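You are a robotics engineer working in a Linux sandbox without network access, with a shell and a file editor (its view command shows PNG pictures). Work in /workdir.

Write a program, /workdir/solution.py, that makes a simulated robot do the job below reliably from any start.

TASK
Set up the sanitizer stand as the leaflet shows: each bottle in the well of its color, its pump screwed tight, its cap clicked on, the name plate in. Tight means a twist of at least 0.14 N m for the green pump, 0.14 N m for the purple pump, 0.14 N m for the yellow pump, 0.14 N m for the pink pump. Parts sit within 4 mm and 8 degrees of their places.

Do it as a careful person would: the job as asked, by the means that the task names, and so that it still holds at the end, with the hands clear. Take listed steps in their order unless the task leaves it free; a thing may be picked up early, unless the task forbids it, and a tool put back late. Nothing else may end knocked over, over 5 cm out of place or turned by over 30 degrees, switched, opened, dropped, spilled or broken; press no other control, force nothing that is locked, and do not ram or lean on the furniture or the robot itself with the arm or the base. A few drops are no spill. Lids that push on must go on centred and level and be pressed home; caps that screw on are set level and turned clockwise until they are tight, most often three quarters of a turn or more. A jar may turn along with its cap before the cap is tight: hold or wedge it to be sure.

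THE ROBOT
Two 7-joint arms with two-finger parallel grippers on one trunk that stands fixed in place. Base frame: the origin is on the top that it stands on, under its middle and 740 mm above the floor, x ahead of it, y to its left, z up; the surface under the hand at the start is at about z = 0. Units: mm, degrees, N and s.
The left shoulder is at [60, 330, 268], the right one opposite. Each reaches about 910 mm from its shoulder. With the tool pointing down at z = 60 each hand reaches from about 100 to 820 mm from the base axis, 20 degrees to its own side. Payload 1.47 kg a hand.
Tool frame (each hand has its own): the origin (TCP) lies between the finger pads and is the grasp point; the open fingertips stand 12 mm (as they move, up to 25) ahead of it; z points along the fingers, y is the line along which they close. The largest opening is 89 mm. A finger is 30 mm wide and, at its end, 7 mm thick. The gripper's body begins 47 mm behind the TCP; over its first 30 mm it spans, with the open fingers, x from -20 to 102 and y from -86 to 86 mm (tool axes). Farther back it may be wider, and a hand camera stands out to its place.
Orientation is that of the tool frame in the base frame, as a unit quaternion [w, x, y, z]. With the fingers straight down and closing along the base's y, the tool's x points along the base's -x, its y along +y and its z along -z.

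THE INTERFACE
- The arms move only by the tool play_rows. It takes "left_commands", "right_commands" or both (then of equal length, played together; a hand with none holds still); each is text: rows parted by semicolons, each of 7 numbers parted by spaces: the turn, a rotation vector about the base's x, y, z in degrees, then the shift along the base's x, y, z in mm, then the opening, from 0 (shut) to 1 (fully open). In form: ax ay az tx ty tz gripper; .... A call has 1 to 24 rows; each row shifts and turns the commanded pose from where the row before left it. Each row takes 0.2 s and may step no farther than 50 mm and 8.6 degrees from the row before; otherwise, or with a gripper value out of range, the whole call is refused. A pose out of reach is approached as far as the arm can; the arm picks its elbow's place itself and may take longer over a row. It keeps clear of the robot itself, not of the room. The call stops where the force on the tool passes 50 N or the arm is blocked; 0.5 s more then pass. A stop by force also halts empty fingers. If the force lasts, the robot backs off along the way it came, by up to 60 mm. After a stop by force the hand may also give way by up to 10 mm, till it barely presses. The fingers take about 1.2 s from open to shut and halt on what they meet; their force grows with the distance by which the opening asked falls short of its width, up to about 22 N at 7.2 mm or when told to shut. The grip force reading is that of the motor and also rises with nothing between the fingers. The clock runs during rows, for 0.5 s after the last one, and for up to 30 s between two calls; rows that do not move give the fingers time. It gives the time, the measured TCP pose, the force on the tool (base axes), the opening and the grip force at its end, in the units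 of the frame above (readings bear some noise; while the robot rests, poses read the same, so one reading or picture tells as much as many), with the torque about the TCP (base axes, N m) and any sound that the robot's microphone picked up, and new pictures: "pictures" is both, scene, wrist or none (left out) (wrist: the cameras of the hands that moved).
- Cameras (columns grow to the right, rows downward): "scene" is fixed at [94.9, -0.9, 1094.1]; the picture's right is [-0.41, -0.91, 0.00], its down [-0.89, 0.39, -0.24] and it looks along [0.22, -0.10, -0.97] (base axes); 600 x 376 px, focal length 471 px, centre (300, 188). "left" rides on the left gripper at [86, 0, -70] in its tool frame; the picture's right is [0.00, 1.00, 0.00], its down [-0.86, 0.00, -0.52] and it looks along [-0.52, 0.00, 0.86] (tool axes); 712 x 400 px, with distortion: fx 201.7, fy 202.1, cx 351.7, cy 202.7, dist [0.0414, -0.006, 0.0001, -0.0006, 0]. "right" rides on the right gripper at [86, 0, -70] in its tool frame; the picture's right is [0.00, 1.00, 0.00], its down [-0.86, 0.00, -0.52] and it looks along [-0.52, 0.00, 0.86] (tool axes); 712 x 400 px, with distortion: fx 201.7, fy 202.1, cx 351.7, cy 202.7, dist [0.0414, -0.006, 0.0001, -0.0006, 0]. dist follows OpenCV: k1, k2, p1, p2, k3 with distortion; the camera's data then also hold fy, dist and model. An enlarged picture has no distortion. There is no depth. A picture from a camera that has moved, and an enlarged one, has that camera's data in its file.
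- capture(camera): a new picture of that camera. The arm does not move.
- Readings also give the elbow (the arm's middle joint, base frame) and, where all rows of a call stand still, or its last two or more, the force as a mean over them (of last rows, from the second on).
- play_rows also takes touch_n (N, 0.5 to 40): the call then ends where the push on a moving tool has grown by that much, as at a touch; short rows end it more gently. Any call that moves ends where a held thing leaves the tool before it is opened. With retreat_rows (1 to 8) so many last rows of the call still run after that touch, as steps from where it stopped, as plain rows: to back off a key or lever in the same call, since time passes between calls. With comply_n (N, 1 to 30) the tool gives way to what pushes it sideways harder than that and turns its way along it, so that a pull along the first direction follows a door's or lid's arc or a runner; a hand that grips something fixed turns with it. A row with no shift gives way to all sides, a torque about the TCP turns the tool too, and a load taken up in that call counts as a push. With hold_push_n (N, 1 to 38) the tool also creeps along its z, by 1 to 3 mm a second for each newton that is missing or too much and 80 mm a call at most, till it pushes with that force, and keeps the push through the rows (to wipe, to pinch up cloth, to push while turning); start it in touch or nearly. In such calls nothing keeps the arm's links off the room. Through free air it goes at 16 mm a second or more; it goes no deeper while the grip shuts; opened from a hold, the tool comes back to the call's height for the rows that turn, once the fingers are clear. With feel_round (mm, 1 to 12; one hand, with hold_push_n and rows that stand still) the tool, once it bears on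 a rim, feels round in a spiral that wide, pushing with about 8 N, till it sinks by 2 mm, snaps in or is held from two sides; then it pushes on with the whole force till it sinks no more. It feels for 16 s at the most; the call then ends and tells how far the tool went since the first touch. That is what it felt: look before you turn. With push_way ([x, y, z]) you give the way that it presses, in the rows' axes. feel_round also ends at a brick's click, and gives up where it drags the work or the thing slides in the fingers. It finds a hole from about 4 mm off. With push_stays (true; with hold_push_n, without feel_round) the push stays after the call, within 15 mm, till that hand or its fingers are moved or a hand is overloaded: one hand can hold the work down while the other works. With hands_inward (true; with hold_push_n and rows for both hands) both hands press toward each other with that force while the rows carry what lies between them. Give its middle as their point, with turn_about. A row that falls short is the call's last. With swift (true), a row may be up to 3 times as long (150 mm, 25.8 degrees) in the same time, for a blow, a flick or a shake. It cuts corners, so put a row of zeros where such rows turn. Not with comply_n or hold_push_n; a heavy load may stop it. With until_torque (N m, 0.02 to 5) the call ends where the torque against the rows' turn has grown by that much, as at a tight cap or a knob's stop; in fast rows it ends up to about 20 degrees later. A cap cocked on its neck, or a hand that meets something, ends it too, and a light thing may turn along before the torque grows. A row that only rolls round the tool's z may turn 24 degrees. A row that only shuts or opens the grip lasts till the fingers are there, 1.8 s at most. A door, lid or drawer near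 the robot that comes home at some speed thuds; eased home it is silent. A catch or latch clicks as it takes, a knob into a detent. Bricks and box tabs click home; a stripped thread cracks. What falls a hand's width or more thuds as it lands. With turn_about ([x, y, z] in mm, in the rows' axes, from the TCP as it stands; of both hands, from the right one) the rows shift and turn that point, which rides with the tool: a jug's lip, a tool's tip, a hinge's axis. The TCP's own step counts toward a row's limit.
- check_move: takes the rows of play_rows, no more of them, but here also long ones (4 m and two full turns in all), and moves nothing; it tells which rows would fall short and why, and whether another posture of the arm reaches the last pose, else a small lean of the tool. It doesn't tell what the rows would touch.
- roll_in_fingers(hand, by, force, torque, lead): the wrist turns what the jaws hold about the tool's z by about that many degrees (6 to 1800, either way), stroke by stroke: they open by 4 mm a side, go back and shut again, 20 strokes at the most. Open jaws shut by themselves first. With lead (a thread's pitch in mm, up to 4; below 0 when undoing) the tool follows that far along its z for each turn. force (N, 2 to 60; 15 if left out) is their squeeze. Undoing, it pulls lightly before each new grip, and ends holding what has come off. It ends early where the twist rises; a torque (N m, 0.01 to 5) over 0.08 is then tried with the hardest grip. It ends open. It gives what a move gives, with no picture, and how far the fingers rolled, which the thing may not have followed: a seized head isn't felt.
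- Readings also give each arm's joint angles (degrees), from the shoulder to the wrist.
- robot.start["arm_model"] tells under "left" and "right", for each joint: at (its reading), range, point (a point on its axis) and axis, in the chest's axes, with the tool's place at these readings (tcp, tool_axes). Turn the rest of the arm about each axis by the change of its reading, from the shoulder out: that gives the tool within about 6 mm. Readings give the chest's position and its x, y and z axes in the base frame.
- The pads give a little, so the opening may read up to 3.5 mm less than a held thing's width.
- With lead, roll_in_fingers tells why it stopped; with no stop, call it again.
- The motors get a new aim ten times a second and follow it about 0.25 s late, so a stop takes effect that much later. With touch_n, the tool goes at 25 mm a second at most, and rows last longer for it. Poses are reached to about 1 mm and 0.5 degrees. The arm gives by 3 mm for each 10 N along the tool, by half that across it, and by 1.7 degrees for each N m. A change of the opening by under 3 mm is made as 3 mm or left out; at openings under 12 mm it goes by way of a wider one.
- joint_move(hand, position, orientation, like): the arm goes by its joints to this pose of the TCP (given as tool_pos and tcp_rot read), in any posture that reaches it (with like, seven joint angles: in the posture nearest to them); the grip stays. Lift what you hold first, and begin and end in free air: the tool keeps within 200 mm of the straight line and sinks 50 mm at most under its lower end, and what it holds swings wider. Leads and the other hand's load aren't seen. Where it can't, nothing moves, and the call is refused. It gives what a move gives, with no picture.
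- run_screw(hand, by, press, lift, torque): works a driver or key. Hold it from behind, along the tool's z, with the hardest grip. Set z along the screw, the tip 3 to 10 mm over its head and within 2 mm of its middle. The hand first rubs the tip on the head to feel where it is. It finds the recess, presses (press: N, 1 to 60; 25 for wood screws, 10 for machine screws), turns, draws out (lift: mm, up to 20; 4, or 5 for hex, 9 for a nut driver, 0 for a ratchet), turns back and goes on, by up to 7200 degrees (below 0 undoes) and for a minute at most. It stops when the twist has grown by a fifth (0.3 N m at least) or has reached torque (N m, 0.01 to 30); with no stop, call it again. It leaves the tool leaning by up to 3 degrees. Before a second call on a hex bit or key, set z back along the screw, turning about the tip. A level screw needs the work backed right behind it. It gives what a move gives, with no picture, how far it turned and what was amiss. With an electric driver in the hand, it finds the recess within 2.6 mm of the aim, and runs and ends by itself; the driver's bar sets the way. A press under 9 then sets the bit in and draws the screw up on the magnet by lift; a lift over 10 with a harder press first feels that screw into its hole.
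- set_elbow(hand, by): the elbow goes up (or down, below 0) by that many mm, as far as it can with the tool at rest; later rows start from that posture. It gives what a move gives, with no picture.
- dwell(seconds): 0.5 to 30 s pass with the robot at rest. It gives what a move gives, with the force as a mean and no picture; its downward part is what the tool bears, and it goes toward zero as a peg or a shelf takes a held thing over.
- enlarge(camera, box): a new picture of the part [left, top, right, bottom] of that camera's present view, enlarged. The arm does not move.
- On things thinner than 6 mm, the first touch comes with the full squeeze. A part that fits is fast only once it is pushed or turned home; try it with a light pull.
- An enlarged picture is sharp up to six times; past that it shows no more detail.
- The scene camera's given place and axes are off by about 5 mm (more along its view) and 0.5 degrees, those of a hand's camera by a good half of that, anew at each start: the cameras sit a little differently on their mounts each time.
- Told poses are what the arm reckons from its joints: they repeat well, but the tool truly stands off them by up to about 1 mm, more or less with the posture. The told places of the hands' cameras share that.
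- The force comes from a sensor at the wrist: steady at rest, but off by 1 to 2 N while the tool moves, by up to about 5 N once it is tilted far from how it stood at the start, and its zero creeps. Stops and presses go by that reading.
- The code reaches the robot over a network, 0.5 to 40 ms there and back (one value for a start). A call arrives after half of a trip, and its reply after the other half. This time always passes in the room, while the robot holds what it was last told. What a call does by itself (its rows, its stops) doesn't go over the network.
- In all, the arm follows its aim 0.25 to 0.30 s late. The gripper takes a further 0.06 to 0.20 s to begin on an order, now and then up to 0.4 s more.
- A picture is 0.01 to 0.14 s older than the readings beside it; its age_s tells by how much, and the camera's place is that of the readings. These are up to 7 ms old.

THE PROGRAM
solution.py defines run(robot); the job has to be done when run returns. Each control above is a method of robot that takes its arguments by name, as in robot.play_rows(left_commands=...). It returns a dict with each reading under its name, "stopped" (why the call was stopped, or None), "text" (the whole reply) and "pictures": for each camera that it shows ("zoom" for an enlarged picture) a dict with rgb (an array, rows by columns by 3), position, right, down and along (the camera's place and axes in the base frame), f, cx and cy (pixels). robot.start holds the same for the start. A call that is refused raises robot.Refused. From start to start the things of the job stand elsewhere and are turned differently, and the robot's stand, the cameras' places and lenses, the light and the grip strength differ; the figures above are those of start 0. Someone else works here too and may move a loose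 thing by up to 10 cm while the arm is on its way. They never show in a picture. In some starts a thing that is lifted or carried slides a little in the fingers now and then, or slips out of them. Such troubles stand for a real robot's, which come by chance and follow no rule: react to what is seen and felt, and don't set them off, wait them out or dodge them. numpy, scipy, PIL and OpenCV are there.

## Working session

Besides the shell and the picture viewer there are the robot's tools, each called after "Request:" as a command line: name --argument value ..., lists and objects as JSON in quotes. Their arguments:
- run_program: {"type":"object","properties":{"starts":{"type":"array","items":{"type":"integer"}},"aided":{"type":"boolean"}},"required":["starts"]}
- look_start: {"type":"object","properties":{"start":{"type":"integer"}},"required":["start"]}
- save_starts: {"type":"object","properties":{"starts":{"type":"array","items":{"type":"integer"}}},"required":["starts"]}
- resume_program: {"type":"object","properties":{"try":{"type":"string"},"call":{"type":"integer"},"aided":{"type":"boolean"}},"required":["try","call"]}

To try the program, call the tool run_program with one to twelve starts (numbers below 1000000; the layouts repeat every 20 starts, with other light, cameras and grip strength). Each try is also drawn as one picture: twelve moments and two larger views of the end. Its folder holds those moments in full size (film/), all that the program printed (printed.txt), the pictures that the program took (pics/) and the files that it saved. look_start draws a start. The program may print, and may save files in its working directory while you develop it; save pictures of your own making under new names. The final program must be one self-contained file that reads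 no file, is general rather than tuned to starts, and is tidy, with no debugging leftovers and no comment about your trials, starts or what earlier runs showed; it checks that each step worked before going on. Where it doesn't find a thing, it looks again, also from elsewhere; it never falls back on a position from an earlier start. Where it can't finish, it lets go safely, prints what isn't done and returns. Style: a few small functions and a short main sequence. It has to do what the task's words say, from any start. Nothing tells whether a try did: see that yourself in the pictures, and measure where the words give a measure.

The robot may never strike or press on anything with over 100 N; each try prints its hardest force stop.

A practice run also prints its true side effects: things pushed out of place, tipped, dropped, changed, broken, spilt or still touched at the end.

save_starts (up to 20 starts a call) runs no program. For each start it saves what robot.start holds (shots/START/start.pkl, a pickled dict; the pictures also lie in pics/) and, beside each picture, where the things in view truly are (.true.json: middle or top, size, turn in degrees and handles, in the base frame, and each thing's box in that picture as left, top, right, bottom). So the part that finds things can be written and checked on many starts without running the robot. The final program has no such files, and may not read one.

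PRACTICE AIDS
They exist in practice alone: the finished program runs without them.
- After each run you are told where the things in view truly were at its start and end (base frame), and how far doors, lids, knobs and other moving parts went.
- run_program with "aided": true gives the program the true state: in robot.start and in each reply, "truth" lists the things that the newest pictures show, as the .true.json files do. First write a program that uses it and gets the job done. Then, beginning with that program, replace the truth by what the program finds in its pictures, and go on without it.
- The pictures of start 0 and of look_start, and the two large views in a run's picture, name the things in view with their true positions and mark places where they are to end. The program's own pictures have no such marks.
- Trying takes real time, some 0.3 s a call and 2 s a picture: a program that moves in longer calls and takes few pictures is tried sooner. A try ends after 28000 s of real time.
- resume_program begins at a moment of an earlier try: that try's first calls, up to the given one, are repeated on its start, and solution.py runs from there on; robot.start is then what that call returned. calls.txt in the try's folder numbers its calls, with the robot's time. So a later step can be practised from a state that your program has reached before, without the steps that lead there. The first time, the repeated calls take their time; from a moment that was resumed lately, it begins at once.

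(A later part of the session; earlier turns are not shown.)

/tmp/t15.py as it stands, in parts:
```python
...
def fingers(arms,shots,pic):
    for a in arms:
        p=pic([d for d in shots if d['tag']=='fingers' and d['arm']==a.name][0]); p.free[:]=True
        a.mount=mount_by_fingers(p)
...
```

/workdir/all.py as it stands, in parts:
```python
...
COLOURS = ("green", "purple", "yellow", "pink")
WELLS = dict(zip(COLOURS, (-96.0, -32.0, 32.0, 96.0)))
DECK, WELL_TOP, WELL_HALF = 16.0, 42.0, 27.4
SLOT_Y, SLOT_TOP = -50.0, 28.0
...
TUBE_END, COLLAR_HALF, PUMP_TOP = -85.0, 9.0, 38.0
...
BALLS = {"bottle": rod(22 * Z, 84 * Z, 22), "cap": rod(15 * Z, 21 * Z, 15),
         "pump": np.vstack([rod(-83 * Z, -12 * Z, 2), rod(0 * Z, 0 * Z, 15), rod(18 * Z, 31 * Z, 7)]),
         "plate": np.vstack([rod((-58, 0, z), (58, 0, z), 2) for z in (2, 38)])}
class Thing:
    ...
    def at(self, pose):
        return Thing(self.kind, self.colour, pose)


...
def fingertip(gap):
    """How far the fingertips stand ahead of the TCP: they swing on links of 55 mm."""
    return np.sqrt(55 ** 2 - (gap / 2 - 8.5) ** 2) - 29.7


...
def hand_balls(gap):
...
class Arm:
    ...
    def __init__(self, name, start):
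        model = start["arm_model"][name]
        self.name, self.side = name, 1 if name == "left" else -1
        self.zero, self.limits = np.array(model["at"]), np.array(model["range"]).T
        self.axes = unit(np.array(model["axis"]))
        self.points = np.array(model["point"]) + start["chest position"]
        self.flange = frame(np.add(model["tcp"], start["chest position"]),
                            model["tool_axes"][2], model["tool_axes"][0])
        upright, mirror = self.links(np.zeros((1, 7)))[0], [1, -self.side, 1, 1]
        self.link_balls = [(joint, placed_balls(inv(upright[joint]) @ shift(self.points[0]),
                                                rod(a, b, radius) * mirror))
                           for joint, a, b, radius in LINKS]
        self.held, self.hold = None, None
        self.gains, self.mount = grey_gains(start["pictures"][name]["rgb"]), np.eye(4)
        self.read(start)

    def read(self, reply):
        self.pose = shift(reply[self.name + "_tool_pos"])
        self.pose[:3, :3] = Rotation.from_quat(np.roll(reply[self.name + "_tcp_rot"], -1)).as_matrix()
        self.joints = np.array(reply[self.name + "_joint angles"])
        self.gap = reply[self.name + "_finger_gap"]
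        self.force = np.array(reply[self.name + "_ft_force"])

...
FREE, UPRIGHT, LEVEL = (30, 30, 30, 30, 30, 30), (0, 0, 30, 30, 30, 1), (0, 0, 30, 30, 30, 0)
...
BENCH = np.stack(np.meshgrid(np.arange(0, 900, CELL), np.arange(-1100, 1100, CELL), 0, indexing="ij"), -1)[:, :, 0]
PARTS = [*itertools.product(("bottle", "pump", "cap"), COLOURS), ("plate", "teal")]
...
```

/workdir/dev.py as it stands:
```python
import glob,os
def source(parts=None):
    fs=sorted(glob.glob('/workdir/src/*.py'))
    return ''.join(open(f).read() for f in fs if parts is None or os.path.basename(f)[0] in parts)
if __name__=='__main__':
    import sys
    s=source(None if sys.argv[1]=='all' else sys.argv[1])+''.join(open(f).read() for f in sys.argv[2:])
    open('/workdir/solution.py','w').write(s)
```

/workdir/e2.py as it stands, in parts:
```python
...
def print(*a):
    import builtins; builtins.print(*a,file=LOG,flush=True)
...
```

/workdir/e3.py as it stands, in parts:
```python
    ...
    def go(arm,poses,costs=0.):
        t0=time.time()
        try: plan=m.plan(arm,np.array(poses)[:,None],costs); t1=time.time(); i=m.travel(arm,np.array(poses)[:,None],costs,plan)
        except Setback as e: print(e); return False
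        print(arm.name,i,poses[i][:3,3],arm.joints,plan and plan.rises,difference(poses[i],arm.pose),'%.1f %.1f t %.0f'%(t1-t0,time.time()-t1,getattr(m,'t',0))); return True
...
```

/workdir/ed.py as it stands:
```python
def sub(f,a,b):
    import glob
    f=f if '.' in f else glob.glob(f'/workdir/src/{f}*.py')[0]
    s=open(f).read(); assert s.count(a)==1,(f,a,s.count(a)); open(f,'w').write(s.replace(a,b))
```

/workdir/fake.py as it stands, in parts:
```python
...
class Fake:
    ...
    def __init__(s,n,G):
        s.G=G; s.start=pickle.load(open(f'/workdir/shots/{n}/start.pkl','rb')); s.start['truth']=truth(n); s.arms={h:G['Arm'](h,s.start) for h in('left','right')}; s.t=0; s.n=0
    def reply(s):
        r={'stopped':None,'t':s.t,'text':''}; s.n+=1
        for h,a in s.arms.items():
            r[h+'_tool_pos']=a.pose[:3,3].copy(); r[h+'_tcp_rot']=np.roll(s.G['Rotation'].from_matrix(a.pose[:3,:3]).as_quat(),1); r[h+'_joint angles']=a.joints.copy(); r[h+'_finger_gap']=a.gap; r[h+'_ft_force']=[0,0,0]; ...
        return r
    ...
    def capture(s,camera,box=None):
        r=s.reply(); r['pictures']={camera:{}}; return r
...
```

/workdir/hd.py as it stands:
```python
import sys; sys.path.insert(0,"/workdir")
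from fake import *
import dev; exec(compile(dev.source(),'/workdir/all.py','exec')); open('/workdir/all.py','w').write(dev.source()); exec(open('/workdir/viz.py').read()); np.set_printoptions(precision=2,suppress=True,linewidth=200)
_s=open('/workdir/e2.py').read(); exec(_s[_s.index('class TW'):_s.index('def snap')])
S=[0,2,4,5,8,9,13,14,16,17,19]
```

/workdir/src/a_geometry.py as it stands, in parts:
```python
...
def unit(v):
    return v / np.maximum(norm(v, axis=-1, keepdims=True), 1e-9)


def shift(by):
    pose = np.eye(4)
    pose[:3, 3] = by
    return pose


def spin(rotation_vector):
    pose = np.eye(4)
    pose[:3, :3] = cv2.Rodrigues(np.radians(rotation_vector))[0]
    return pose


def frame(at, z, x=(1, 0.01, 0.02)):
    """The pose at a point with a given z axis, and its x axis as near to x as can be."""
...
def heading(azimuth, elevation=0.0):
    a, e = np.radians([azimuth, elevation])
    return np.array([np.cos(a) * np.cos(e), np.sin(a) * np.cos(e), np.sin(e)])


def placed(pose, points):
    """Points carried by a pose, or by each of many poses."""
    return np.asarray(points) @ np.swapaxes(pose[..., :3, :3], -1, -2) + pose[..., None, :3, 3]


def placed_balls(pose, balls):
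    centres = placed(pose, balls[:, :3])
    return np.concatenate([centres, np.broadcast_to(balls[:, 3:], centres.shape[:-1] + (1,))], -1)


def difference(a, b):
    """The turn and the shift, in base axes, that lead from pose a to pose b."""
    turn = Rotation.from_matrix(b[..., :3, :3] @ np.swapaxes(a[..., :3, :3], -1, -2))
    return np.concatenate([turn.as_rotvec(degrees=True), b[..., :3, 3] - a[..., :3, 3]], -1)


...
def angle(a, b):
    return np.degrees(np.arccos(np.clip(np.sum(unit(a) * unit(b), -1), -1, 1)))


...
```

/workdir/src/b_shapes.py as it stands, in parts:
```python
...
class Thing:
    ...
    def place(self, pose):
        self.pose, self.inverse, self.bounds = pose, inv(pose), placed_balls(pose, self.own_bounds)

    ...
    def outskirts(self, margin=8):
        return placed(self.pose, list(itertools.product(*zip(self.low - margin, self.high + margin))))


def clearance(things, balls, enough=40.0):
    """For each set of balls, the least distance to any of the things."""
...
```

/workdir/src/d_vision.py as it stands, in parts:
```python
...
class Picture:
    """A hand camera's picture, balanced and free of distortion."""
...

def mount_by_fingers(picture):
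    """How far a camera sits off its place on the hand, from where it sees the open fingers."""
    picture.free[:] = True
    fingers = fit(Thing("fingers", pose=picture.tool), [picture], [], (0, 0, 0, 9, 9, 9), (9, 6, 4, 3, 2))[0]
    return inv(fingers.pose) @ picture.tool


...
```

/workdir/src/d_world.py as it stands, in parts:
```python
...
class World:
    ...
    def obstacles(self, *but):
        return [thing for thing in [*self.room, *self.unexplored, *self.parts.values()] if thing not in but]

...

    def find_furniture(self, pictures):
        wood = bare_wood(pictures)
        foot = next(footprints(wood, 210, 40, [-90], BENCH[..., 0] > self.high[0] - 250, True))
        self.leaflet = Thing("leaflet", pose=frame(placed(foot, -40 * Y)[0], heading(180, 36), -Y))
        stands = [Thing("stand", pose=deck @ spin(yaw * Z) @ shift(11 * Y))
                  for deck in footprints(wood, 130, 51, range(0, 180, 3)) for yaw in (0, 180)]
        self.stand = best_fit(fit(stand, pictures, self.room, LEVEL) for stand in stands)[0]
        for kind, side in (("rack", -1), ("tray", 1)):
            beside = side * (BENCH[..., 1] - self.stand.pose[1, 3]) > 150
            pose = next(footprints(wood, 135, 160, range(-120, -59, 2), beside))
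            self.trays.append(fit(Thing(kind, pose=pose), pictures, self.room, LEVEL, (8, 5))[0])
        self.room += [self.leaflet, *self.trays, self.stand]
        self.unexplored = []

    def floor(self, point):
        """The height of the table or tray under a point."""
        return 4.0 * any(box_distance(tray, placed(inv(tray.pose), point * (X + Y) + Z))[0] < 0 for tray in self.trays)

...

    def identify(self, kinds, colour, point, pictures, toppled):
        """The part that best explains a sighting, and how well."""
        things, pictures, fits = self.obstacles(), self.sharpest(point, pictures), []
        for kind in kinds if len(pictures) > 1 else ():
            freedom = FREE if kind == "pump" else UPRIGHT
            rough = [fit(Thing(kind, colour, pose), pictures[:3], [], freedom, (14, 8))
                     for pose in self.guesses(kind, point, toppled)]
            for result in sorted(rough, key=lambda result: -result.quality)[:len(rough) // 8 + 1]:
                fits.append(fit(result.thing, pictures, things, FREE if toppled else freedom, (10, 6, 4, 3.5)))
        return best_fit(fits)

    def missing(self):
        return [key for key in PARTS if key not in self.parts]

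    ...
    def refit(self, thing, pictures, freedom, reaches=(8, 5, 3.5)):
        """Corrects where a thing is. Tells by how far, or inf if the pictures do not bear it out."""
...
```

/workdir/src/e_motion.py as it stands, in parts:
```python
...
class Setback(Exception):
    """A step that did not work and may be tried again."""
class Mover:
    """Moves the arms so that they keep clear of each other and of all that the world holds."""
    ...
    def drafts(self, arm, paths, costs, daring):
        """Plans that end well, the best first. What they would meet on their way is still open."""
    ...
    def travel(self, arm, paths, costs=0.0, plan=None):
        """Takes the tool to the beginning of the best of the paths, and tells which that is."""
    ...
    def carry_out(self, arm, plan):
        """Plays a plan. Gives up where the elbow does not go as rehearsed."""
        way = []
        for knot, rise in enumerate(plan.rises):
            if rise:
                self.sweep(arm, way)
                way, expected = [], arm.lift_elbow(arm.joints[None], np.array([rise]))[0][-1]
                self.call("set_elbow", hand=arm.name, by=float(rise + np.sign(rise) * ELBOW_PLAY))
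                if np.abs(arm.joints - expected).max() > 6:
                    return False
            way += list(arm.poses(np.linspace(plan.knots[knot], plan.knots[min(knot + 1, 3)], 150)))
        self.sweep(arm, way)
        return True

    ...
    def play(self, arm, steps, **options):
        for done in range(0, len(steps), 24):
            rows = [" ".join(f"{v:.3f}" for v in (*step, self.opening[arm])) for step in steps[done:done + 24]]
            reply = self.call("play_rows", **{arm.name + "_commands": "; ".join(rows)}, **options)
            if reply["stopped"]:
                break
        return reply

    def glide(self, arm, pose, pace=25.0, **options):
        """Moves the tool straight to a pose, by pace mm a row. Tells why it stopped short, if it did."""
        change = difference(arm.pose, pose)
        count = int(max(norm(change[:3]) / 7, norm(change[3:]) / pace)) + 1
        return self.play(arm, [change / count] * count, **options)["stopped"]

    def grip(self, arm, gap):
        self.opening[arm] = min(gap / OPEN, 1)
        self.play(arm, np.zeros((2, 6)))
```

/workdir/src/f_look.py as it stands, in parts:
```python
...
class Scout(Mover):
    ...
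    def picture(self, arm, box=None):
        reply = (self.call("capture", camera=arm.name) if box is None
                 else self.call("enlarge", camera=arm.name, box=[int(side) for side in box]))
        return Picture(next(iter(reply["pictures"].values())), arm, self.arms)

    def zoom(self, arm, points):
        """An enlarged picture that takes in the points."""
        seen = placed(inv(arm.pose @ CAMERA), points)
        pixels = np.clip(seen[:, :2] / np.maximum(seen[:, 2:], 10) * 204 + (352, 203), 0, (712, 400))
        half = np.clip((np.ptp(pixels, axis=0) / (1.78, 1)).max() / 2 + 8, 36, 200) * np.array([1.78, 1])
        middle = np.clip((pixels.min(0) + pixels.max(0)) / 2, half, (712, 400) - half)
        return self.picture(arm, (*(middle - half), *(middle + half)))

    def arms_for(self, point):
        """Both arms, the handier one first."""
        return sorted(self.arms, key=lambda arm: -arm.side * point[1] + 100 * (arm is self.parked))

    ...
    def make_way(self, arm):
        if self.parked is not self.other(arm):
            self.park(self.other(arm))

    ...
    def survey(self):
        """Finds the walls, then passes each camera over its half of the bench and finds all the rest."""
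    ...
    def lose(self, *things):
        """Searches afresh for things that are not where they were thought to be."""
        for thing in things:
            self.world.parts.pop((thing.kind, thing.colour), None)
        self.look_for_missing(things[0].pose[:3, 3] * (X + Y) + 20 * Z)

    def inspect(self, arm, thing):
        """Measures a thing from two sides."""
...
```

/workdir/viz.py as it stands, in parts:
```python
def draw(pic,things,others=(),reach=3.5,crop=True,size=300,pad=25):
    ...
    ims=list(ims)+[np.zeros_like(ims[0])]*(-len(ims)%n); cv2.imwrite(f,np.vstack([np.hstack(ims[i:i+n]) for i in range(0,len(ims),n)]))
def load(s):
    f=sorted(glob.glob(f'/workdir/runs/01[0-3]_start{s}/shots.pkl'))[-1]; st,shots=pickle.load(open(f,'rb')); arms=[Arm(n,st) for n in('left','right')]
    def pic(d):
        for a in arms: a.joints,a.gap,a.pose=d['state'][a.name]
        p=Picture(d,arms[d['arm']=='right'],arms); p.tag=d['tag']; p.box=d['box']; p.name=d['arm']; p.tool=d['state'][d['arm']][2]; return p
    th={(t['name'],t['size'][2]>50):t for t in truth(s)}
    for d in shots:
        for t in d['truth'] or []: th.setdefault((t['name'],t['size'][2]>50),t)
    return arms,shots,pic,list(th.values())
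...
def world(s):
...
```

```bash
cd /workdir && cat > src/g_grasp.py <<'E'
# ---------------------------------------------------------------- planning grasps

Grasp = namedtuple("Grasp", "tool width cost")
Way = namedtuple("Way", "cost grasp path")
PLAY = 10.0


def pinch(point, width, depth, tilt, cost=0.0, yaw=0.0):
    """A grasp from a part's top, tilted about the closing line, with the point so deep between the pads."""
    return Grasp(frame(point, -Z, heading(yaw)) @ spin(tilt * Y) @ shift((depth - fingertip(width)) * Z), width, cost)


GRASPS = {
    "bottle": [pinch(68 * Z, 44, 18, tilt) for tilt in range(-100, 101, 20)]
              + [pinch(100 * Z, 22, 7, tilt, 5, yaw) for tilt in (-20, 0, 20) for yaw in (0, 30, 60)],
    "pump": [pinch(0 * Z, 32, depth, tilt, cost) for tilt in range(-135, 136, 15) for depth, cost in ((9, 0), (5, 1.5))],
    "cap": [pinch(z * Z, 31, depth, tilt, cost) for tilt in range(-135, 136, 15)
            for z, depth, cost in ((22, 11, 0), (28, 7, 1.5))],
    "plate": [pinch((x, 0, 33), 4, 7, tilt, abs(x) / 15) for x in (-40, -20, 0, 20, 40) for tilt in (-20, 0, 20)]}
TURNS = {kind: np.array([spin(turn * Z) for turn in range(0, 360, step)])
         for kind, step in (("bottle", 90), ("pump", 15), ("cap", 15), ("plate", 180))}
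# Ways to take a part from its place: up, sideways and up again.
EXITS = [(20, 0, 50), (20, 0, 105), (20, 0, 160)] + [
    (up, side * sideways, 140 - up) for sideways in (40, 90) for up in (40, 10) for side in (-1, 1)]


def hosts_of(thing, others):
    """The things that an upright part is stuck in or on."""
    load = placed_balls(thing.pose, BALLS[thing.kind])
    return [other for other in others if thing.pose[2, 2] > 0.9 and clearance([other], load) < -2.5]


def exit_paths(tools, exit):
    """For each tool pose, the poses that lead to it from free air, always in the plane of the pads."""
    sideways = unit(np.cross(Z, tools[:, :3, 1]))
    up = np.cross(tools[:, :3, 1], sideways)
    paths = np.repeat(tools[:, None], 4, 1)
    paths[:, 2::-1, :3, 3] += np.cumsum(np.stack([up, sideways, up], 1) * np.array(exit)[:, None], 1)
    return paths


def path_room(thing, grasp, paths, others, hosts):
    """For each path, the least room that the open hand and the part in it have."""
    legs = [np.linspace(a, b, int(np.ceil(norm(a[0] - b[0]) / 11)), False)
            for a, b in zip(paths.swapaxes(0, 1), paths.swapaxes(0, 1)[1:])]
    tools, hand = np.concatenate(legs), hand_balls(grasp.width + PLAY)
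    room = clearance(others, placed_balls(tools, hand), 20)
    load = placed_balls(tools @ inv(grasp.tool), BALLS[thing.kind])
    load_room = clearance([other for other in others if other not in hosts], load, 20)
    beside = clearance([thing.at(np.eye(4))], placed_balls(grasp.tool @ inv(paths[:, -1]) @ tools, hand), 2)
    free = (beside.min(0) > 1) & (room[0] > 16) & (clearance(others, load[0]) > 16)
    return np.where(free, np.minimum(room, 2 * load_room + 4).min(0), -1)


def find_ways(world, thing, poses, grasps, costs=itertools.repeat(0)):
    """The ways in which a hand could take a part from one of the poses, or leave it there."""
    others, found = world.obstacles(thing), []
    hosts = hosts_of(thing.at(poses[0]), others)
    costs = np.repeat([cost for cost, _ in zip(costs, poses)], len(TURNS[thing.kind]))
    poses = np.concatenate([pose @ TURNS[thing.kind] for pose in poses])
    for grasp in grasps:
        tools = poses @ grasp.tool
        slant, lean = angle(tools[:, :3, 2], -Z), np.abs(tools[:, 2, 1])
        left = np.flatnonzero((slant < 85) & (lean < 0.6))
        room = np.zeros(len(tools))
        room[left] = clearance(others, placed_balls(tools[left], hand_balls(grasp.width + PLAY)), 20)
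        for rank, exit in enumerate(EXITS[:3] if hosts else EXITS):
            if len(left := np.flatnonzero(room > 1)):
                paths = exit_paths(tools[left], exit)
                for i, path, free in zip(left, paths, path_room(thing, grasp, paths, others, hosts)):
                    if free > 1:
                        cost = 12 / (min(free, room[i]) + 1) + (slant[i] / 50) ** 2 + 4 * lean[i] + rank / 8
                        found.append(Way(cost + costs[i] + grasp.cost, grasp, path))
                        room[i] *= free < min(room[i], 6)
    return sorted(found, key=lambda way: way.cost)


def ways_to_take(world, thing):
    pose = thing.pose
    if thing.kind in ("pump", "cap"):
        pose = frame(pose[:3, 3], pose[:3, 2], Z if abs(pose[2, 2]) < 0.98 else X)
    return find_ways(world, thing, [pose], GRASPS[thing.kind])


def split(ways):
    return np.array([way.path for way in ways]), np.array([way.cost for way in ways])


def grasps_in(ways):
    return list({id(way.grasp): way.grasp for way in ways}.values())


def goal(world, thing):
    """Where a part belongs."""
    if thing.kind == "plate":
        return world.stand.pose @ shift((0, SLOT_Y, DECK))
    return world.stand.pose @ shift((WELLS[thing.colour], 0, DECK + SEATS[thing.kind]))


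def ways_to_goal(world, thing, grasps):
    leans = (0, 3, 6, 9) if thing.kind == "plate" else (0,)
    poses = [goal(world, thing) @ shift(6 * Z) @ spin(lean * X) @ shift(-6 * Z) for lean in leans]
    return find_ways(world, thing, poses, grasps, [lean / 6 for lean in leans])


def ways_aside(world, thing, grasps):
    """Ways to put a part down where there is the most room round it."""
    spots = BENCH[45:115:5, ::5].reshape(-1, 3)
    room = clearance(world.obstacles(thing, world.room[0], *world.trays), np.insert(spots + 15 * Z, 3, 0, 1)[:, None], 140)
    for tray, reach in zip(world.trays, (1, -1)):
        outside = (np.abs(placed(tray.inverse, spots)) - tray.high)[:, :2].max(1)
        room = np.minimum(room, 3 * np.maximum(outside, reach * outside))
    room -= np.abs(spots[:, 1]) / 20 + np.abs(spots[:, 0] - 330) / 10
    poses, costs = [], []
    for _ in range(4):
        spot = spots[room.argmax()]
        for (rank, (rest, _)), yaw in itertools.product(enumerate(RESTS[thing.kind]), range(0, 360, 45)):
            poses.append(shift(spot + world.floor(spot) * Z) @ spin(yaw * Z) @ rest)
            costs.append(5 * rank - room.max() / 15)
        room[norm(spots - spot, axis=1) < 100] = -np.inf
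    return find_ways(world, thing, poses, grasps, costs)


E
python3 - <<'E'
import sys; sys.path.insert(0,'/workdir')
from ed import sub
sub('b','''TUBE_END, COLLAR''','''SEATS = {"bottle": 0.0, "pump": 101.0, "cap": 110.0}
TUBE_END, COLLAR''')
sub('d_w','''         "cap": [(np.eye(4), (0,))''','''         "pump": [(frame(16 * Z, X, Z), ())],
         "cap": [(np.eye(4), (0,))''')
E
cat > /tmp/t17.py <<'E'
exec(open('/workdir/hd.py').read())
for s in [int(a) for a in sys.argv[1:]] or S:
    w=world(s); o=[]; t0=time.time()
    for k in PARTS:
        t=w.parts[k]; a=ways_to_take(w,t); b=ways_to_goal(w,t,grasps_in(a))
        best={}
        for x in b[::-1]: best[id(x.grasp)]=x.cost
        c=min([(x.cost+best[id(x.grasp)],x.cost,angle(x.grasp.tool[:3,2],-Z)) for x in a if id(x.grasp) in best],default=None)
        o.append(k[0][0]+k[1][:2]+(':%.0f/%.0f/%.0f'%c if c else ':ASIDE%.0f'%a[0].cost if a else ':NONE')); t.place(goal(w,t))
    print(s,*o,'%.0fs'%(time.time()-t0))
E
python3 /tmp/t17.py
```

```text
0 bgr:1/1/0 bpu:1/1/0 bye:1/1/0 bpi:1/1/0 pgr:NONE ppu:NONE pye:10/2/75 ppi:12/4/75 cgr:2/1/0 cpu:2/1/0 cye:2/1/0 cpi:2/1/0 pte:4/1/0 3s
2 bgr:1/1/0 bpu:1/1/0 bye:1/1/0 bpi:ASIDE1 pgr:11/5/60 ppu:10/2/75 pye:ASIDE6 ppi:NONE cgr:2/1/0 cpu:2/1/0 cye:2/1/0 cpi:2/1/0 pte:4/1/0 5s
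4 bgr:1/1/0 bpu:1/1/0 bye:1/1/0 bpi:1/1/0 pgr:10/3/75 ppu:8/3/45 pye:ASIDE2 ppi:9/4/45 cgr:2/1/0 cpu:3/2/15 cye:2/1/0 cpi:3/1/15 pte:4/1/0 4s
5 bgr:1/1/0 bpu:1/1/0 bye:1/1/0 bpi:1/1/0 pgr:10/5/45 ppu:11/4/75 pye:NONE ppi:10/2/75 cgr:2/1/0 cpu:3/1/0 cye:2/1/0 cpi:2/1/0 pte:4/1/0 4s
8 bgr:1/1/0 bpu:1/1/0 bye:1/1/0 bpi:1/1/0 pgr:9/5/45 ppu:5/3/15 pye:14/6/75 ppi:11/3/75 cgr:2/1/0 cpu:2/1/0 cye:2/1/0 cpi:2/1/0 pte:4/1/0 6s
9 bgr:1/1/0 bpu:1/1/0 bye:1/1/0 bpi:1/1/0 pgr:9/4/45 ppu:9/4/45 pye:10/5/45 ppi:9/1/75 cgr:2/1/0 cpu:2/1/0 cye:2/1/0 cpi:2/1/0 pte:4/1/0 4s
13 bgr:1/1/0 bpu:1/1/0 bye:1/1/0 bpi:1/1/0 pgr:11/3/75 ppu:10/2/75 pye:10/5/45 ppi:12/4/75 cgr:2/1/0 cpu:2/1/0 cye:2/1/0 cpi:2/1/0 pte:4/1/0 4s
14 bgr:1/1/0 bpu:1/1/0 bye:1/1/0 bpi:1/1/0 pgr:NONE ppu:10/2/75 pye:11/6/45 ppi:13/5/75 cgr:2/1/0 cpu:2/1/0 cye:2/1/0 cpi:2/1/0 pte:4/1/0 3s
16 bgr:1/1/0 bpu:1/1/0 bye:1/1/0 bpi:1/1/0 pgr:12/5/75 ppu:16/9/75 pye:10/5/45 ppi:NONE cgr:2/1/0 cpu:3/2/0 cye:2/1/0 cpi:2/1/0 pte:4/1/0 4s
17 bgr:1/1/0 bpu:2/1/0 bye:2/1/0 bpi:1/1/0 pgr:13/5/75 ppu:ASIDE3 pye:6/4/15 ppi:ASIDE2 cgr:2/1/0 cpu:2/1/0 cye:2/1/0 cpi:2/1/0 pte:4/1/0 4s
19 bgr:1/1/0 bpu:1/1/0 bye:1/1/0 bpi:1/1/0 pgr:10/5/45 ppu:12/4/75 pye:NONE ppi:11/6/45 cgr:2/1/0 cpu:2/1/0 cye:2/1/0 cpi:2/1/0 pte:4/1/0 3s
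```

```bash
cd /workdir && cat > src/h_work.py <<'E'
# ---------------------------------------------------------------- taking and putting


class Handler(Scout):
    """Takes parts up and puts them down."""

    def choose(self, thing, takes, puts):
        """The arm and the plan by which to take a part so that it can be put down afterwards."""
        for arm in self.arms_for(thing.pose[:3, 3]) if puts else ():
            self.make_way(arm)
            later = {}
            for daring in (0, 0.5, 1):
                for plan in self.drafts(arm, *split(puts[:150]), daring):
                    grasp = id(puts[plan.choice].grasp)
                    later[grasp] = min(plan.cost, later.get(grasp, np.inf))
            ways = sorted((way._replace(cost=way.cost + later[id(way.grasp)]) for way in takes
                           if id(way.grasp) in later), key=lambda way: way.cost)
            plan = self.plan(arm, *split(ways[:30])) or len(ways) > 30 and self.plan(arm, *split(ways[:200]))
            if plan:
                return arm, ways[plan.choice], plan
        return None

    def confirm(self, arm, thing, freedom):
        """Checks that a thing and all round it are where they were, and corrects its place."""
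        close, wide = self.zoom(arm, thing.outskirts()), self.picture(arm)
        strays = [stray for stray in self.world.strays([wide]) if stray not in (thing, arm.held)]
        distance = self.world.refit(thing, [close], freedom)
        if strays or distance > 5:
            self.lose(*[thing] * int(distance > 5), *strays)
            raise Setback("something has been moved")

    def take(self, thing, arm, way, plan):
        self.travel(arm, [way.path], plan=plan)
        self.grip(arm, way.grasp.width + PLAY)
        before = thing.inverse
        self.confirm(arm, thing, LEVEL if self.world.stands(thing) else NEARBY)
        path = thing.pose @ before @ way.path
        blocked = any(self.glide(arm, pose, touch_n=7) for pose in path[1:])
        if not blocked:
            self.grip(arm, 0)
        if not blocked and -4.5 < arm.gap - way.grasp.width < 3:
            arm.held, arm.hold, arm.width = thing, inv(way.grasp.tool), way.grasp.width
        else:
            self.grip(arm, max(way.grasp.width, arm.gap) + PLAY)
        self.withdraw(arm, path)
        if not arm.held:
            self.inspect(arm, thing)
            raise Setback(f"the fingers missed the {thing}")

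    def withdraw(self, arm, path):
        """Goes back along a path, from as far as the tool has come on it."""
        come = norm(path[:, :3, 3] - path[0, :3, 3], axis=1) < norm(arm.pose[:3, 3] - path[0, :3, 3]) - 8
        for pose in path[come][::-1]:
            self.glide(arm, pose, 15)

    def measure_hold(self, arm):
        """Looks how a part sits in the fingers. Tells how far it has slid."""
        thing = arm.held
        found = fit(thing, [self.zoom(arm, thing.outskirts())], [], SLIDING, (8, 5, 3.5, 2.5), arm.pose @ shift(15 * Z))
        arm.hold = inv(arm.pose) @ found.thing.pose
        return norm(found.thing.bounds - thing.bounds, axis=1).max()

    def bring(self, arm, find):
        """Carries the held part to above where it is to go. Returns the path that leads down."""
        for _ in range(4):
            ways = find(self.world, arm.held, [Grasp(inv(arm.hold), arm.width, 0)])[:100]
            if not ways:
                break
            path, hold = ways[self.travel(arm, *split(ways))].path, arm.hold
            if self.measure_hold(arm) < 6:
                return path @ hold @ inv(arm.hold)
        raise Setback(f"there is no way to put the {arm.held} down")

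    def release(self, arm, path):
        arm.held = None
        self.grip(arm, arm.width + PLAY)
        self.withdraw(arm, path)

    def insert(self, arm):
        world, thing = self.world, arm.held
        path, before = self.bring(arm, ways_to_goal), world.stand.inverse
        self.confirm(arm, world.stand, LEVEL)
        path = world.stand.pose @ before @ path
        self.glide(arm, path[0])
        if not self.glide(arm, path[2], touch_n=5):
            self.glide(arm, shift(-3 * Z) @ path[3], 2.5, touch_n=6)
        return path


E
python3 - <<'E'
import sys; sys.path.insert(0,'/workdir')
from ed import sub
sub('d_v','MOUNT, NEARBY = (0.3, 0.3, 0.3, 0.3, 0.3, 0.3), (3, 3, 3, 3, 3, 2)','MOUNT, NEARBY, SLIDING = (0.3, 0.3, 0.3, 0.3, 0.3, 0.3), (3, 3, 3, 3, 3, 2), (0.5, 5, 0.5, 2, 0.4, 4)')
sub('d_w','''    def sightings(''','''    def stands(self, thing):
        return thing.pose[2, 2] > 0.99 and abs(thing.pose[2, 3] - self.floor(thing.pose[:3, 3])) < 4

    def sightings(''')
sub('c','self.held, self.hold = None, None','self.held = self.hold = self.width = None')
sub('c','''        self.force = np.array(reply[self.name + "_ft_force"])
''','''        self.force = np.array(reply[self.name + "_ft_force"])
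        if self.held:
            self.held.place(self.pose @ self.hold)
''')
sub('e','''        count = int(max(norm(change[:3]) / 7, norm(change[3:]) / pace)) + 1
        return self.play(arm, [change / count] * count, **options)["stopped"]''','''        count = int(max(norm(change[:3]) / 7, norm(change[3:]) / pace)) + 1
        return norm(change) > 0.3 and self.play(arm, [change / count] * count, **options)["stopped"]''')
E
cat > dbg.py <<'E'
# ---- development wrapper: logs calls, fits and pictures; saves and restores state
import pickle,time,sys,os,traceback; sys.path.insert(0,"/workdir")
np.set_printoptions(precision=1,suppress=True,linewidth=200)
import glob; exec(open('/workdir/viz.py').read().split('def load')[0])
LOG=open('log.txt','w'); T0=time.time(); D=dict(n=0,t=0,pics=[])
def log(*a): print('%d'%D['n'],*a,file=LOG,flush=True)
def extra(r): return ' | '.join(l for l in r['text'].split('\n') if not l.startswith(('chest','left_','right_','t:')) and 'picture' not in l)
_call=Mover.call
def call(self,control,**k):
    arm=[a for a in self.arms if k.get('hand')==a.name or a.name+'_commands' in k]
    r=_call(self,control,**k); D['n']+=1; D['t']=r['t']
    if r.get('truth'): D.setdefault('truth',{}).update({t['name']:t for t in r['truth']})
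    opts={a:b for a,b in k.items() if 'commands' not in a and a!='hand'}
    if arm and (r['stopped'] or (opts and control!='set_elbow') or 'ound' in extra(r) or D.get('v')):
        a=arm[0]; log('  .',a.name[0],control[:4],*opts.items(),a.pose[:3,3],'gap %.1f'%a.gap,'F',a.force,'T %.2f %.2f %.3f'%tuple(r[a.name+'_ft_torque']),extra(r)[:230])
    return r
Mover.call=call
_pic=Picture.__init__
def pinit(self,data,arm,arms):
    _pic(self,data,arm,arms); self.n=D['n']; d=dict(data); d['rgb']=cv2.imencode('.png',data['rgb'])[1]
    pickle.dump((d,arm.name,{a.name:(a.joints,a.gap,a.pose,a.mount) for a in arms},[(t.kind,t.colour,t.pose) for t in D['w'].world.obstacles()]),open('p%d.pkl'%D['n'],'wb'))
Picture.__init__=pinit
_fit=fit
def fit(thing,pictures,others,*a,**k):
    r=_fit(thing,pictures,others,*a,**k); who=sys._getframe(1).f_code.co_name
    if who not in('identify','strays','<listcomp>','<genexpr>','find_furniture','mount_by_fingers') and len(pictures)<=3:
        P=a[2] if len(a)>2 else np.eye(4)
        log('  fit',who,thing,'q %.2f n %d'%r[1:],difference(inv(P)@thing.pose,inv(P)@r.thing.pose),'at',r.thing.pose[:3,3])
        for p in pictures:
            try: im=draw(p,r.thing,others); cv2.putText(im,'%d %s'%(p.n,who),(3,14),0,.5,(0,0,255)); cv2.imwrite('f%04d%s.jpg'%(p.n,thing.kind),im)
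            except Exception: pass
    return r
def traced(cls,name):
    if not hasattr(cls,name): return
    f=getattr(cls,name)
    def g(self,*a,**k):
        t0=time.time(); s=[getattr(x,'name',None) or str(x) for x in a if isinstance(x,(Thing,Arm,str))]
        for x in a:
            if isinstance(x,Way): s+=['cost %.1f tilt %.0f slant %.0f'%(x.cost,angle(x.grasp.tool[:3,2],-Z),angle(x.path[0,:3,2],-Z)),x.path[0,:3,3],x.path[3,:3,3]]
        log(name,*s,'[%.0fs sim %.0f]'%(t0-T0,D['t']))
        try: return f(self,*a,**k)
        except Setback as e:
            if not hasattr(e,'told'): e.told=log('  SETBACK',name,e)
            raise
    setattr(cls,name,g)
TOP=globals().get('Worker',Handler)
for n in 'survey sharpen park lose inspect choose take bring insert release set_aside screw click recover review nudge'.split(): traced(TOP,n)
_init=TOP.__init__
def init(self,robot):
    D['w']=self
    if 'arm_model' in robot.start and robot.start['t']<.1: pickle.dump(robot.start,open('start.pkl','wb')); D['start']=os.getcwd()+'/start.pkl'
    _init(self,robot)
TOP.__init__=init
def save(w):
    W=w.world; pickle.dump(dict(n=D['n'],start=D['start'],things=[(t.kind,t.colour,t.pose) for t in W.obstacles()],low=W.low,high=W.high,parked=w.parked and w.parked.name,
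       arms=[(a.mount,w.opening[a],a.held and (a.held.kind,a.held.colour),a.hold,a.width) for a in w.arms],rest={k:v for k,v in w.__dict__.items() if k in('done','tries')}),open('state%d.pkl'%D['n'],'wb')); log('STATE')
def restore(robot,f):
    s=pickle.load(open('/workdir/runs/'+f,'rb')); now=robot.start; D['n']=s['n']; D['start']=s['start']
    class R: start=pickle.load(open(s['start'],'rb'))
    w=TOP(R); w.robot=robot; W=w.world; W.room=[]; W.low,W.high=s['low'],s['high']; w.__dict__.update(s['rest'])
    for k,c,p in s['things']:
        t=Thing(k,c,p)
        if (k,c) in PARTS: W.parts[k,c]=t
        else: W.room.append(t)
        if k in('rack','tray'): W.trays.append(t)
        if k in('stand','leaflet'): setattr(W,k,t)
    for a,(m,o,h,hold,wd) in zip(w.arms,s['arms']):
        a.mount,w.opening[a],a.held,a.hold,a.width=m,o,h and W.parts[h],hold,wd; a.read(now)
        if a.name==s['parked']: w.parked=a
    return w
E
cat > x1.py <<'E'
def move(w,t):
    W=w.world
    if t.kind=='pump': w.inspect(w.arms_for(t.pose[:3,3])[0],t)
    a=ways_to_take(W,t); arm,way,plan=w.choose(t,a,ways_to_goal(W,t,grasps_in(a))); w.take(t,arm,way,plan); log('gap',arm.gap); path=w.insert(arm); log('off',difference(goal(W,t),t.pose)[3:]); return arm,path
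def run(robot):
    w=TOP(robot); w.survey(); W=w.world; log(W.missing()); save(w)
    for c in COLOURS:
        try: w.release(*move(w,W.parts['bottle',c]))
        except Setback as e: log(e); break
    save(w)
E
python3 dev.py all dbg.py x1.py
```

```text
(no output)
```

Request:
run_program --starts '[9]' --aided true

```text
start 9: the program crashed; ended at 0 s after 1 calls; force stops 0; side effects: none; picture: runs/012_start9/film.png
truly, at the start (base frame, mm): sanitizer stand middle [332.0, -192.0, 21.0], turned -96.0 degrees; aloe bottle middle [155.0, -96.0, 53.0], turned 95.0 degrees; lavender bottle middle [294.0, 87.0, 57.0], turned 99.0 degrees; lemon bottle middle [454.0, 104.0, 57.0], turned -115.0 degrees; rose bottle middle [447.0, -209.0, 53.0], turned 86.0 degrees; name plate middle [253.0, 100.0, 26.0], turned -90.0 degrees; green pump middle [343.0, -715.0, 16.0], turned -106.0 degrees; green dust cap middle [142.0, -406.0, 18.0], turned 39.0 degrees; purple pump middle [185.0, -615.0, 18.0], turned 62.0 degrees; purple dust cap middle [449.0, -494.0, 22.0], turned 59.0 degrees; yellow pump middle [356.0, -454.0, 18.0], turned -66.0 degrees; yellow dust cap middle [226.0, -345.0, 18.0], turned 159.0 degrees; pink pump middle [491.0, -585.0, 18.0], turned -114.0 degrees; pink dust cap middle [232.0, -131.0, 18.0], turned 173.0 degrees; parts tray middle [363.0, 100.0, 8.0], turned -90.0 degrees; sanitizer leaflet middle [633.0, -205.0, 133.0], turned -90.0 degrees
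truly, at the end (base frame, mm): sanitizer stand middle [332.0, -192.0, 21.0], turned -96.0 degrees; aloe bottle middle [155.0, -96.0, 53.0], turned 95.0 degrees; lavender bottle middle [294.0, 87.0, 57.0], turned 99.0 degrees; lemon bottle middle [454.0, 104.0, 57.0], turned -115.0 degrees; rose bottle middle [447.0, -209.0, 53.0], turned 86.0 degrees; name plate middle [253.0, 100.0, 26.0], turned -90.0 degrees; green pump middle [343.0, -715.0, 16.0], turned -106.0 degrees; green dust cap middle [142.0, -406.0, 18.0], turned 39.0 degrees; purple pump middle [185.0, -615.0, 18.0], turned 62.0 degrees; purple dust cap middle [449.0, -494.0, 22.0], turned 59.0 degrees; yellow pump middle [356.0, -454.0, 18.0], turned -66.0 degrees; yellow dust cap middle [226.0, -345.0, 18.0], turned 159.0 degrees; pink pump middle [491.0, -585.0, 18.0], turned -114.0 degrees; pink dust cap middle [232.0, -131.0, 18.0], turned 173.0 degrees; parts tray middle [363.0, 100.0, 8.0], turned -90.0 degrees; sanitizer leaflet middle [633.0, -205.0, 133.0], turned -90.0 degrees
Traceback (most recent call last):
  File "solution.py", line 1341, in run
    w=TOP(robot); w.survey(); W=w.world; log(W.missing()); save(w)
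                  ~~~~~~~~^^
  File "solution.py", line 1306, in g
    try: return f(self,*a,**k)
                ~^^^^^^^^^^^^^
  File "solution.py", line 988, in survey
    arm.mount = mount_by_fingers(self.picture(arm, FINGER_BOX))
                                 ~~~~~~~~~~~~^^^^^^^^^^^^^^^^^
  File "solution.py", line 948, in picture
    else self.call("enlarge", camera=arm.name, box=[int(side) for side in box]))
         ~~~~~~~~~^^^^^^^^^^^^^^^^^^^^^^^^^^^^^^^^^^^^^^^^^^^^^^^^^^^^^^^^^^^^^
  File "solution.py", line 1276, in call
    r=_call(self,control,**k); D['n']+=1; D['t']=r['t']
  File "solution.py", line 784, in call
    arm.read(reply)
    ~~~~~~~~^^^^^^^
  File "solution.py", line 281, in read
    self.pose = shift(reply[self.name + "_tool_pos"])
                      ~~~~~^^^^^^^^^^^^^^^^^^^^^^^^^
KeyError: 'left_tool_pos'
```

```bash
cd /workdir && cut -c1-220 $(ls -d runs/* | tail -1)/log.txt
```

```text
0 survey [0s sim 0]
```

```bash
cd /workdir && python3 - <<'E'
from ed import sub
sub('f','''        reply = (self.call("capture", camera=arm.name) if box is None
                 else self.call("enlarge", camera=arm.name, box=[int(side) for side in box]))''','''        reply = (self.robot.capture(camera=arm.name) if box is None
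                 else self.robot.enlarge(camera=arm.name, box=[int(side) for side in box]))''')
sub('dbg.py',"_pic(self,data,arm,arms); self.n","_pic(self,data,arm,arms); D['n']+=1; self.n")
E
python3 dev.py all dbg.py x1.py; wc -l src/*; cat > L <<'E'
#!/bin/bash
# L [run-dir-glob] : show the log of the last (matching) run
cd /workdir; cut -c1-${W:-200} $(ls -dt runs/*$1 | head -1)/log.txt
E
chmod +x L
```

```text
  123 src/a_geometry.py
   99 src/b_shapes.py
  148 src/c_arm.py
  222 src/d_vision.py
  163 src/d_world.py
  176 src/e_motion.py
  122 src/f_look.py
  123 src/g_grasp.py
   89 src/h_work.py
 1265 total
```

Request:
run_program --starts '[9]' --aided true

```text
start 9: the program ran to its end; ended at 75 s after 54 calls; force stops 0; side effects: none; picture: runs/013_start9/film.png
truly, at the start (base frame, mm): sanitizer stand middle [332.0, -192.0, 21.0], turned -96.0 degrees; aloe bottle middle [155.0, -96.0, 53.0], turned 95.0 degrees; lavender bottle middle [294.0, 87.0, 57.0], turned 99.0 degrees; lemon bottle middle [454.0, 104.0, 57.0], turned -115.0 degrees; rose bottle middle [447.0, -209.0, 53.0], turned 86.0 degrees; name plate middle [253.0, 100.0, 26.0], turned -90.0 degrees; green pump middle [343.0, -715.0, 16.0], turned -106.0 degrees; green dust cap middle [142.0, -406.0, 18.0], turned 39.0 degrees; purple pump middle [185.0, -615.0, 18.0], turned 62.0 degrees; purple dust cap middle [449.0, -494.0, 22.0], turned 59.0 degrees; yellow pump middle [356.0, -454.0, 18.0], turned -66.0 degrees; yellow dust cap middle [226.0, -345.0, 18.0], turned 159.0 degrees; pink pump middle [491.0, -585.0, 18.0], turned -114.0 degrees; pink dust cap middle [232.0, -131.0, 18.0], turned 173.0 degrees; parts tray middle [363.0, 100.0, 8.0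], turned -90.0 degrees; sanitizer leaflet middle [633.0, -205.0, 133.0], turned -90.0 degrees
truly, at the end (base frame, mm): sanitizer stand middle [332.0, -192.0, 21.0], turned -96.0 degrees; aloe bottle middle [155.0, -96.0, 53.0], turned 95.0 degrees; lavender bottle middle [294.0, 87.0, 57.0], turned 99.0 degrees; lemon bottle middle [454.0, 104.0, 57.0], turned -115.0 degrees; rose bottle middle [447.0, -209.0, 53.0], turned 86.0 degrees; name plate middle [253.0, 100.0, 26.0], turned -90.0 degrees; green pump middle [343.0, -715.0, 16.0], turned -106.0 degrees; green dust cap middle [142.0, -406.0, 18.0], turned 39.0 degrees; purple pump middle [185.0, -615.0, 18.0], turned 62.0 degrees; purple dust cap middle [449.0, -494.0, 22.0], turned 59.0 degrees; yellow pump middle [356.0, -454.0, 18.0], turned -66.0 degrees; yellow dust cap middle [226.0, -345.0, 18.0], turned 159.0 degrees; pink pump middle [491.0, -585.0, 18.0], turned -114.0 degrees; pink dust cap middle [232.0, -131.0, 18.0], turned 173.0 degrees; parts tray middle [346.0, -530.0, 44.0], turned -91.0 degrees
```

```bash
cd /workdir && ./L
```

```text
0 survey [0s sim 0]
6 park left [4s sim 0]
19 park right [19s sim 15]
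32 sharpen [40s sim 24]
38 park left [52s sim 47]
44   fit refit green pump q 0.89 n 195 [-1.5  0.2 -0.   1.1  1.3 -1.2] at [ 365.6 -722.2   16.3]
44 []
44 STATE
44 choose green bottle [61s sim 61]
44 take green bottle right cost 4.4 tilt 20 slant 20 [154.8 -93.5 143.3] [154.8 -93.5  73.3] [62s sim 61]
48   fit refit green bottle q 0.92 n 52 [0.  0.  2.4 0.3 0.1 0. ] at [155.2 -95.4  -0. ]
48 lose green pump [66s sim 66]
54   SETBACK take something has been moved
54 something has been moved
54 STATE
```

```bash
cd /workdir && python3 - <<'E'
from ed import sub
sub('d_w','''    def strays(self, pictures):
        """The parts that the pictures ought to show, but do not show where they last were."""
        return [thing for thing in self.parts.values()
                if (found := fit(thing, pictures, self.obstacles(thing), NEARBY, (5, 3.5))).count > 18
                and found.quality < 0.25]
''','''    def strays(self, picture):
        """The parts that a picture ought to show from near by, but does not show where they were."""
        fits = [(thing, fit(thing, [picture], self.obstacles(thing), NEARBY, (6, 4.5)))
                for thing in self.parts.values() if norm(thing.bounds[0, :3] - picture.eye) < 280]
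        return [thing for thing, found in fits if found.count > 18 and found.quality < 0.25]
''')
sub('h','strays([wide])','strays(wide)')
E
head -3 runs/013_start9/calls.txt; sed -n 44,46p runs/013_start9/calls.txt | cut -c1-100
sed -i 's/w=TOP(robot); w.survey(); W=w.world; log(W.missing()); save(w)/w=restore(robot,"013_start9\/state44.pkl"); W=w.world/' x1.py; python3 dev.py all dbg.py x1.py
```

```text
1 0.1 s enlarge
2 0.1 s capture
3 0.2 s enlarge
44 61.1 s enlarge
45 64.5 s play_rows
46 66.0 s play_rows
```

Request:
resume_program --try "013_start9" --call 44

```text
start 9: the program ran to its end; ended at 143 s after 56 calls; force stops 0; side effects: sp bottle2 is still touched; picture: runs/014_start9/film.png
truly, at the start (base frame, mm): sanitizer stand middle [332.0, -192.0, 21.0], turned -96.0 degrees; aloe bottle middle [155.0, -96.0, 53.0], turned 95.0 degrees; lavender bottle middle [294.0, 87.0, 57.0], turned 99.0 degrees; lemon bottle middle [454.0, 104.0, 57.0], turned -115.0 degrees; rose bottle middle [447.0, -209.0, 53.0], turned 86.0 degrees; name plate middle [253.0, 100.0, 26.0], turned -90.0 degrees; green pump middle [343.0, -715.0, 16.0], turned -106.0 degrees; green dust cap middle [142.0, -406.0, 18.0], turned 39.0 degrees; purple pump middle [185.0, -615.0, 18.0], turned 62.0 degrees; purple dust cap middle [449.0, -494.0, 22.0], turned 59.0 degrees; yellow pump middle [356.0, -454.0, 18.0], turned -66.0 degrees; yellow dust cap middle [226.0, -345.0, 18.0], turned 159.0 degrees; pink pump middle [491.0, -585.0, 18.0], turned -114.0 degrees; pink dust cap middle [232.0, -131.0, 18.0], turned 173.0 degrees; parts tray middle [363.0, 100.0, 8.0], turned -90.0 degrees; sanitizer leaflet middle [633.0, -205.0, 133.0], turned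 -90.0 degrees
truly, at the end (base frame, mm): sanitizer stand middle [332.0, -192.0, 21.0], turned -96.0 degrees; aloe bottle middle [353.0, -97.0, 69.0], turned -96.0 degrees; lavender bottle middle [347.0, -162.0, 69.0], turned 175.0 degrees; lemon bottle middle [454.0, 104.0, 127.0], turned -115.0 degrees; rose bottle middle [447.0, -209.0, 53.0], turned 86.0 degrees; name plate middle [253.0, 100.0, 26.0], turned -90.0 degrees; green pump middle [343.0, -715.0, 16.0], turned -106.0 degrees; green dust cap middle [142.0, -406.0, 18.0], turned 39.0 degrees; purple pump middle [185.0, -615.0, 18.0], turned 62.0 degrees; purple dust cap middle [449.0, -494.0, 22.0], turned 59.0 degrees; yellow pump middle [356.0, -454.0, 18.0], turned -66.0 degrees; yellow dust cap middle [226.0, -345.0, 18.0], turned 159.0 degrees; pink pump middle [491.0, -585.0, 18.0], turned -114.0 degrees; pink dust cap middle [232.0, -131.0, 18.0], turned 173.0 degrees; parts tray middle [363.0, 100.0, 8.0], turned -90.0 degrees; sanitizer leaflet middle [633.0, -205.0, 133.0], turned -90.0 degrees
```

```bash
cd /workdir && ./L
```

```text
44 choose green bottle [38s sim 0]
44 take green bottle right cost 4.4 tilt 20 slant 20 [154.8 -93.5 143.3] [154.8 -93.5  73.3] [39s sim 0]
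48   fit refit green bottle q 0.92 n 52 [-0.   0.   2.5  0.6  0.1  0. ] at [155.5 -95.3  -0. ]
49   . r play ('touch_n', 7) [155.2 -93.5  93.1] gap 54.0 F [0.5 0.7 0.1] T -0.09 0.07 -0.040 right joints allow a turn about the tool's z of: [260.0, -150.0]
50   . r play ('touch_n', 7) [154.9 -93.6  93. ] gap 54.0 F [0.4 0.3 0.2] T -0.05 0.06 -0.030 right joints allow a turn about the tool's z of: [260.0, -150.0]
51   . r play ('touch_n', 7) [154.4 -93.7  73.5] gap 54.0 F [0.4 0.2 0.2] T -0.03 0.06 -0.030 right joints allow a turn about the tool's z of: [260.0, -150.0]
55 gap 44.0
55 insert right [51s sim 76]
55 bring right [51s sim 76]
57   fit measure_hold green bottle q 0.56 n 43 [ 0.  -0.1 -0.  -0.3 -0.1 -0.4] at [353.7 -97.4  86.2]
59   fit refit stand q 0.92 n 47 [-0.  -0.  -0.2  1.   1.2  0. ] at [ 343.9 -192.1    0. ]
61   . r play ('touch_n', 5) [353.6 -98.8 108.8] gap 44.0 F [-0.2 -0.2 -0.6] T 0.04 -0.02 0.000 right joints allow a turn about the tool's z of: [100.0, -260.0]
62   . r play ('touch_n', 6) [353.7 -98.7  90.3] gap 44.0 F [-0.5 -0.3  0.1] T 0.08 -0.03 0.000 right joints allow a turn about the tool's z of: [100.0, -260.0] | stopped in row 10 (right hand): the f
62 off [-0.6 -0.1  1.5]
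62 release right [67s sim 87]
66 choose purple bottle [71s sim 91]
66 park right [71s sim 91]
67 take purple bottle left cost 3.3 tilt 0 slant 0 [293.3  87.2 147.6] [293.3  87.2  77.6] [75s sim 96]
71   fit refit purple bottle q 0.59 n 45 [ 0.  -0.  -0.6 -0.2  0.1 -0. ] at [293.1  87.3   4. ]
72   . l play ('touch_n', 7) [292.5  87.   97.2] gap 54.0 F [0.  0.  0.3] T 0.00 0.00 0.010 left joints allow a turn about the tool's z of: [100.0, -290.0]
73   . l play ('touch_n', 7) [293.6  87.6  97.4] gap 54.0 F [0.  0.2 0.2] T -0.03 0.01 0.010 left joints allow a turn about the tool's z of: [100.0, -290.0]
74   . l play ('touch_n', 7) [293.   87.4  77.6] gap 54.0 F [-0.1  0.1  0.1] T -0.02 -0.01 0.000 left joints allow a turn about the tool's z of: [100.0, -290.0]
78 gap 44.0
78 insert left [90s sim 113]
78 bring left [90s sim 113]
80   fit measure_hold purple bottle q 0.59 n 37 [-0.  -0.8 -0.  -1.   0.   0.5] at [ 346.8 -159.3   84.9]
82   fit refit stand q 0.75 n 93 [-0.   0.   0.2 -1.8 -1.2  0. ] at [ 342.1 -193.4    0. ]
84   . l play ('touch_n', 5) [ 344.8 -160.8  109.7] gap 44.0 F [ 0.   0.  -0.1] T 0.00 0.02 0.010 left joints allow a turn about the tool's z of: [180.0, -200.0]
85   . l play ('touch_n', 6) [ 346.2 -161.7   90.6] gap 44.0 F [0.2 0.3 1.1] T 0.01 0.03 0.000 left joints allow a turn about the tool's z of: [180.0, -200.0] | stopped in row 10 (left hand): the forc
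85 off [ 0.8 -0.1  0.5]
85 release left [106s sim 125]
89 choose yellow bottle [110s sim 129]
89 take yellow bottle left cost 2.9 tilt 0 slant 0 [453.3 104.3 147.6] [453.3 104.3  77.6] [111s sim 129]
93   fit refit yellow bottle q 0.87 n 45 [ 0.   0.  -1.  -0.1 -0.6 -0. ] at [453.2 103.7   4. ]
94   . l play ('touch_n', 7) [452.8 103.7  98.1] gap 54.0 F [0.2 0.3 0.1] T -0.04 0.04 0.000 left joints allow a turn about the tool's z of: [230.0, -160.0]
95   . l play ('touch_n', 7) [453.7 104.1  97. ] gap 54.0 F [0.2 0.  0.1] T -0.01 0.04 0.000 left joints allow a turn about the tool's z of: [230.0, -160.0]
96   . l play ('touch_n', 7) [452.8 103.7  77.8] gap 54.0 F [ 0.2 -0.1 -0.3] T 0.01 0.04 0.010 left joints allow a turn about the tool's z of: [230.0, -160.0]
100 gap 44.0
100 insert left [124s sim 143]
100 bring left [124s sim 143]
100   SETBACK bring the left arm has no free way
100 the left arm has no free way
100 STATE
```

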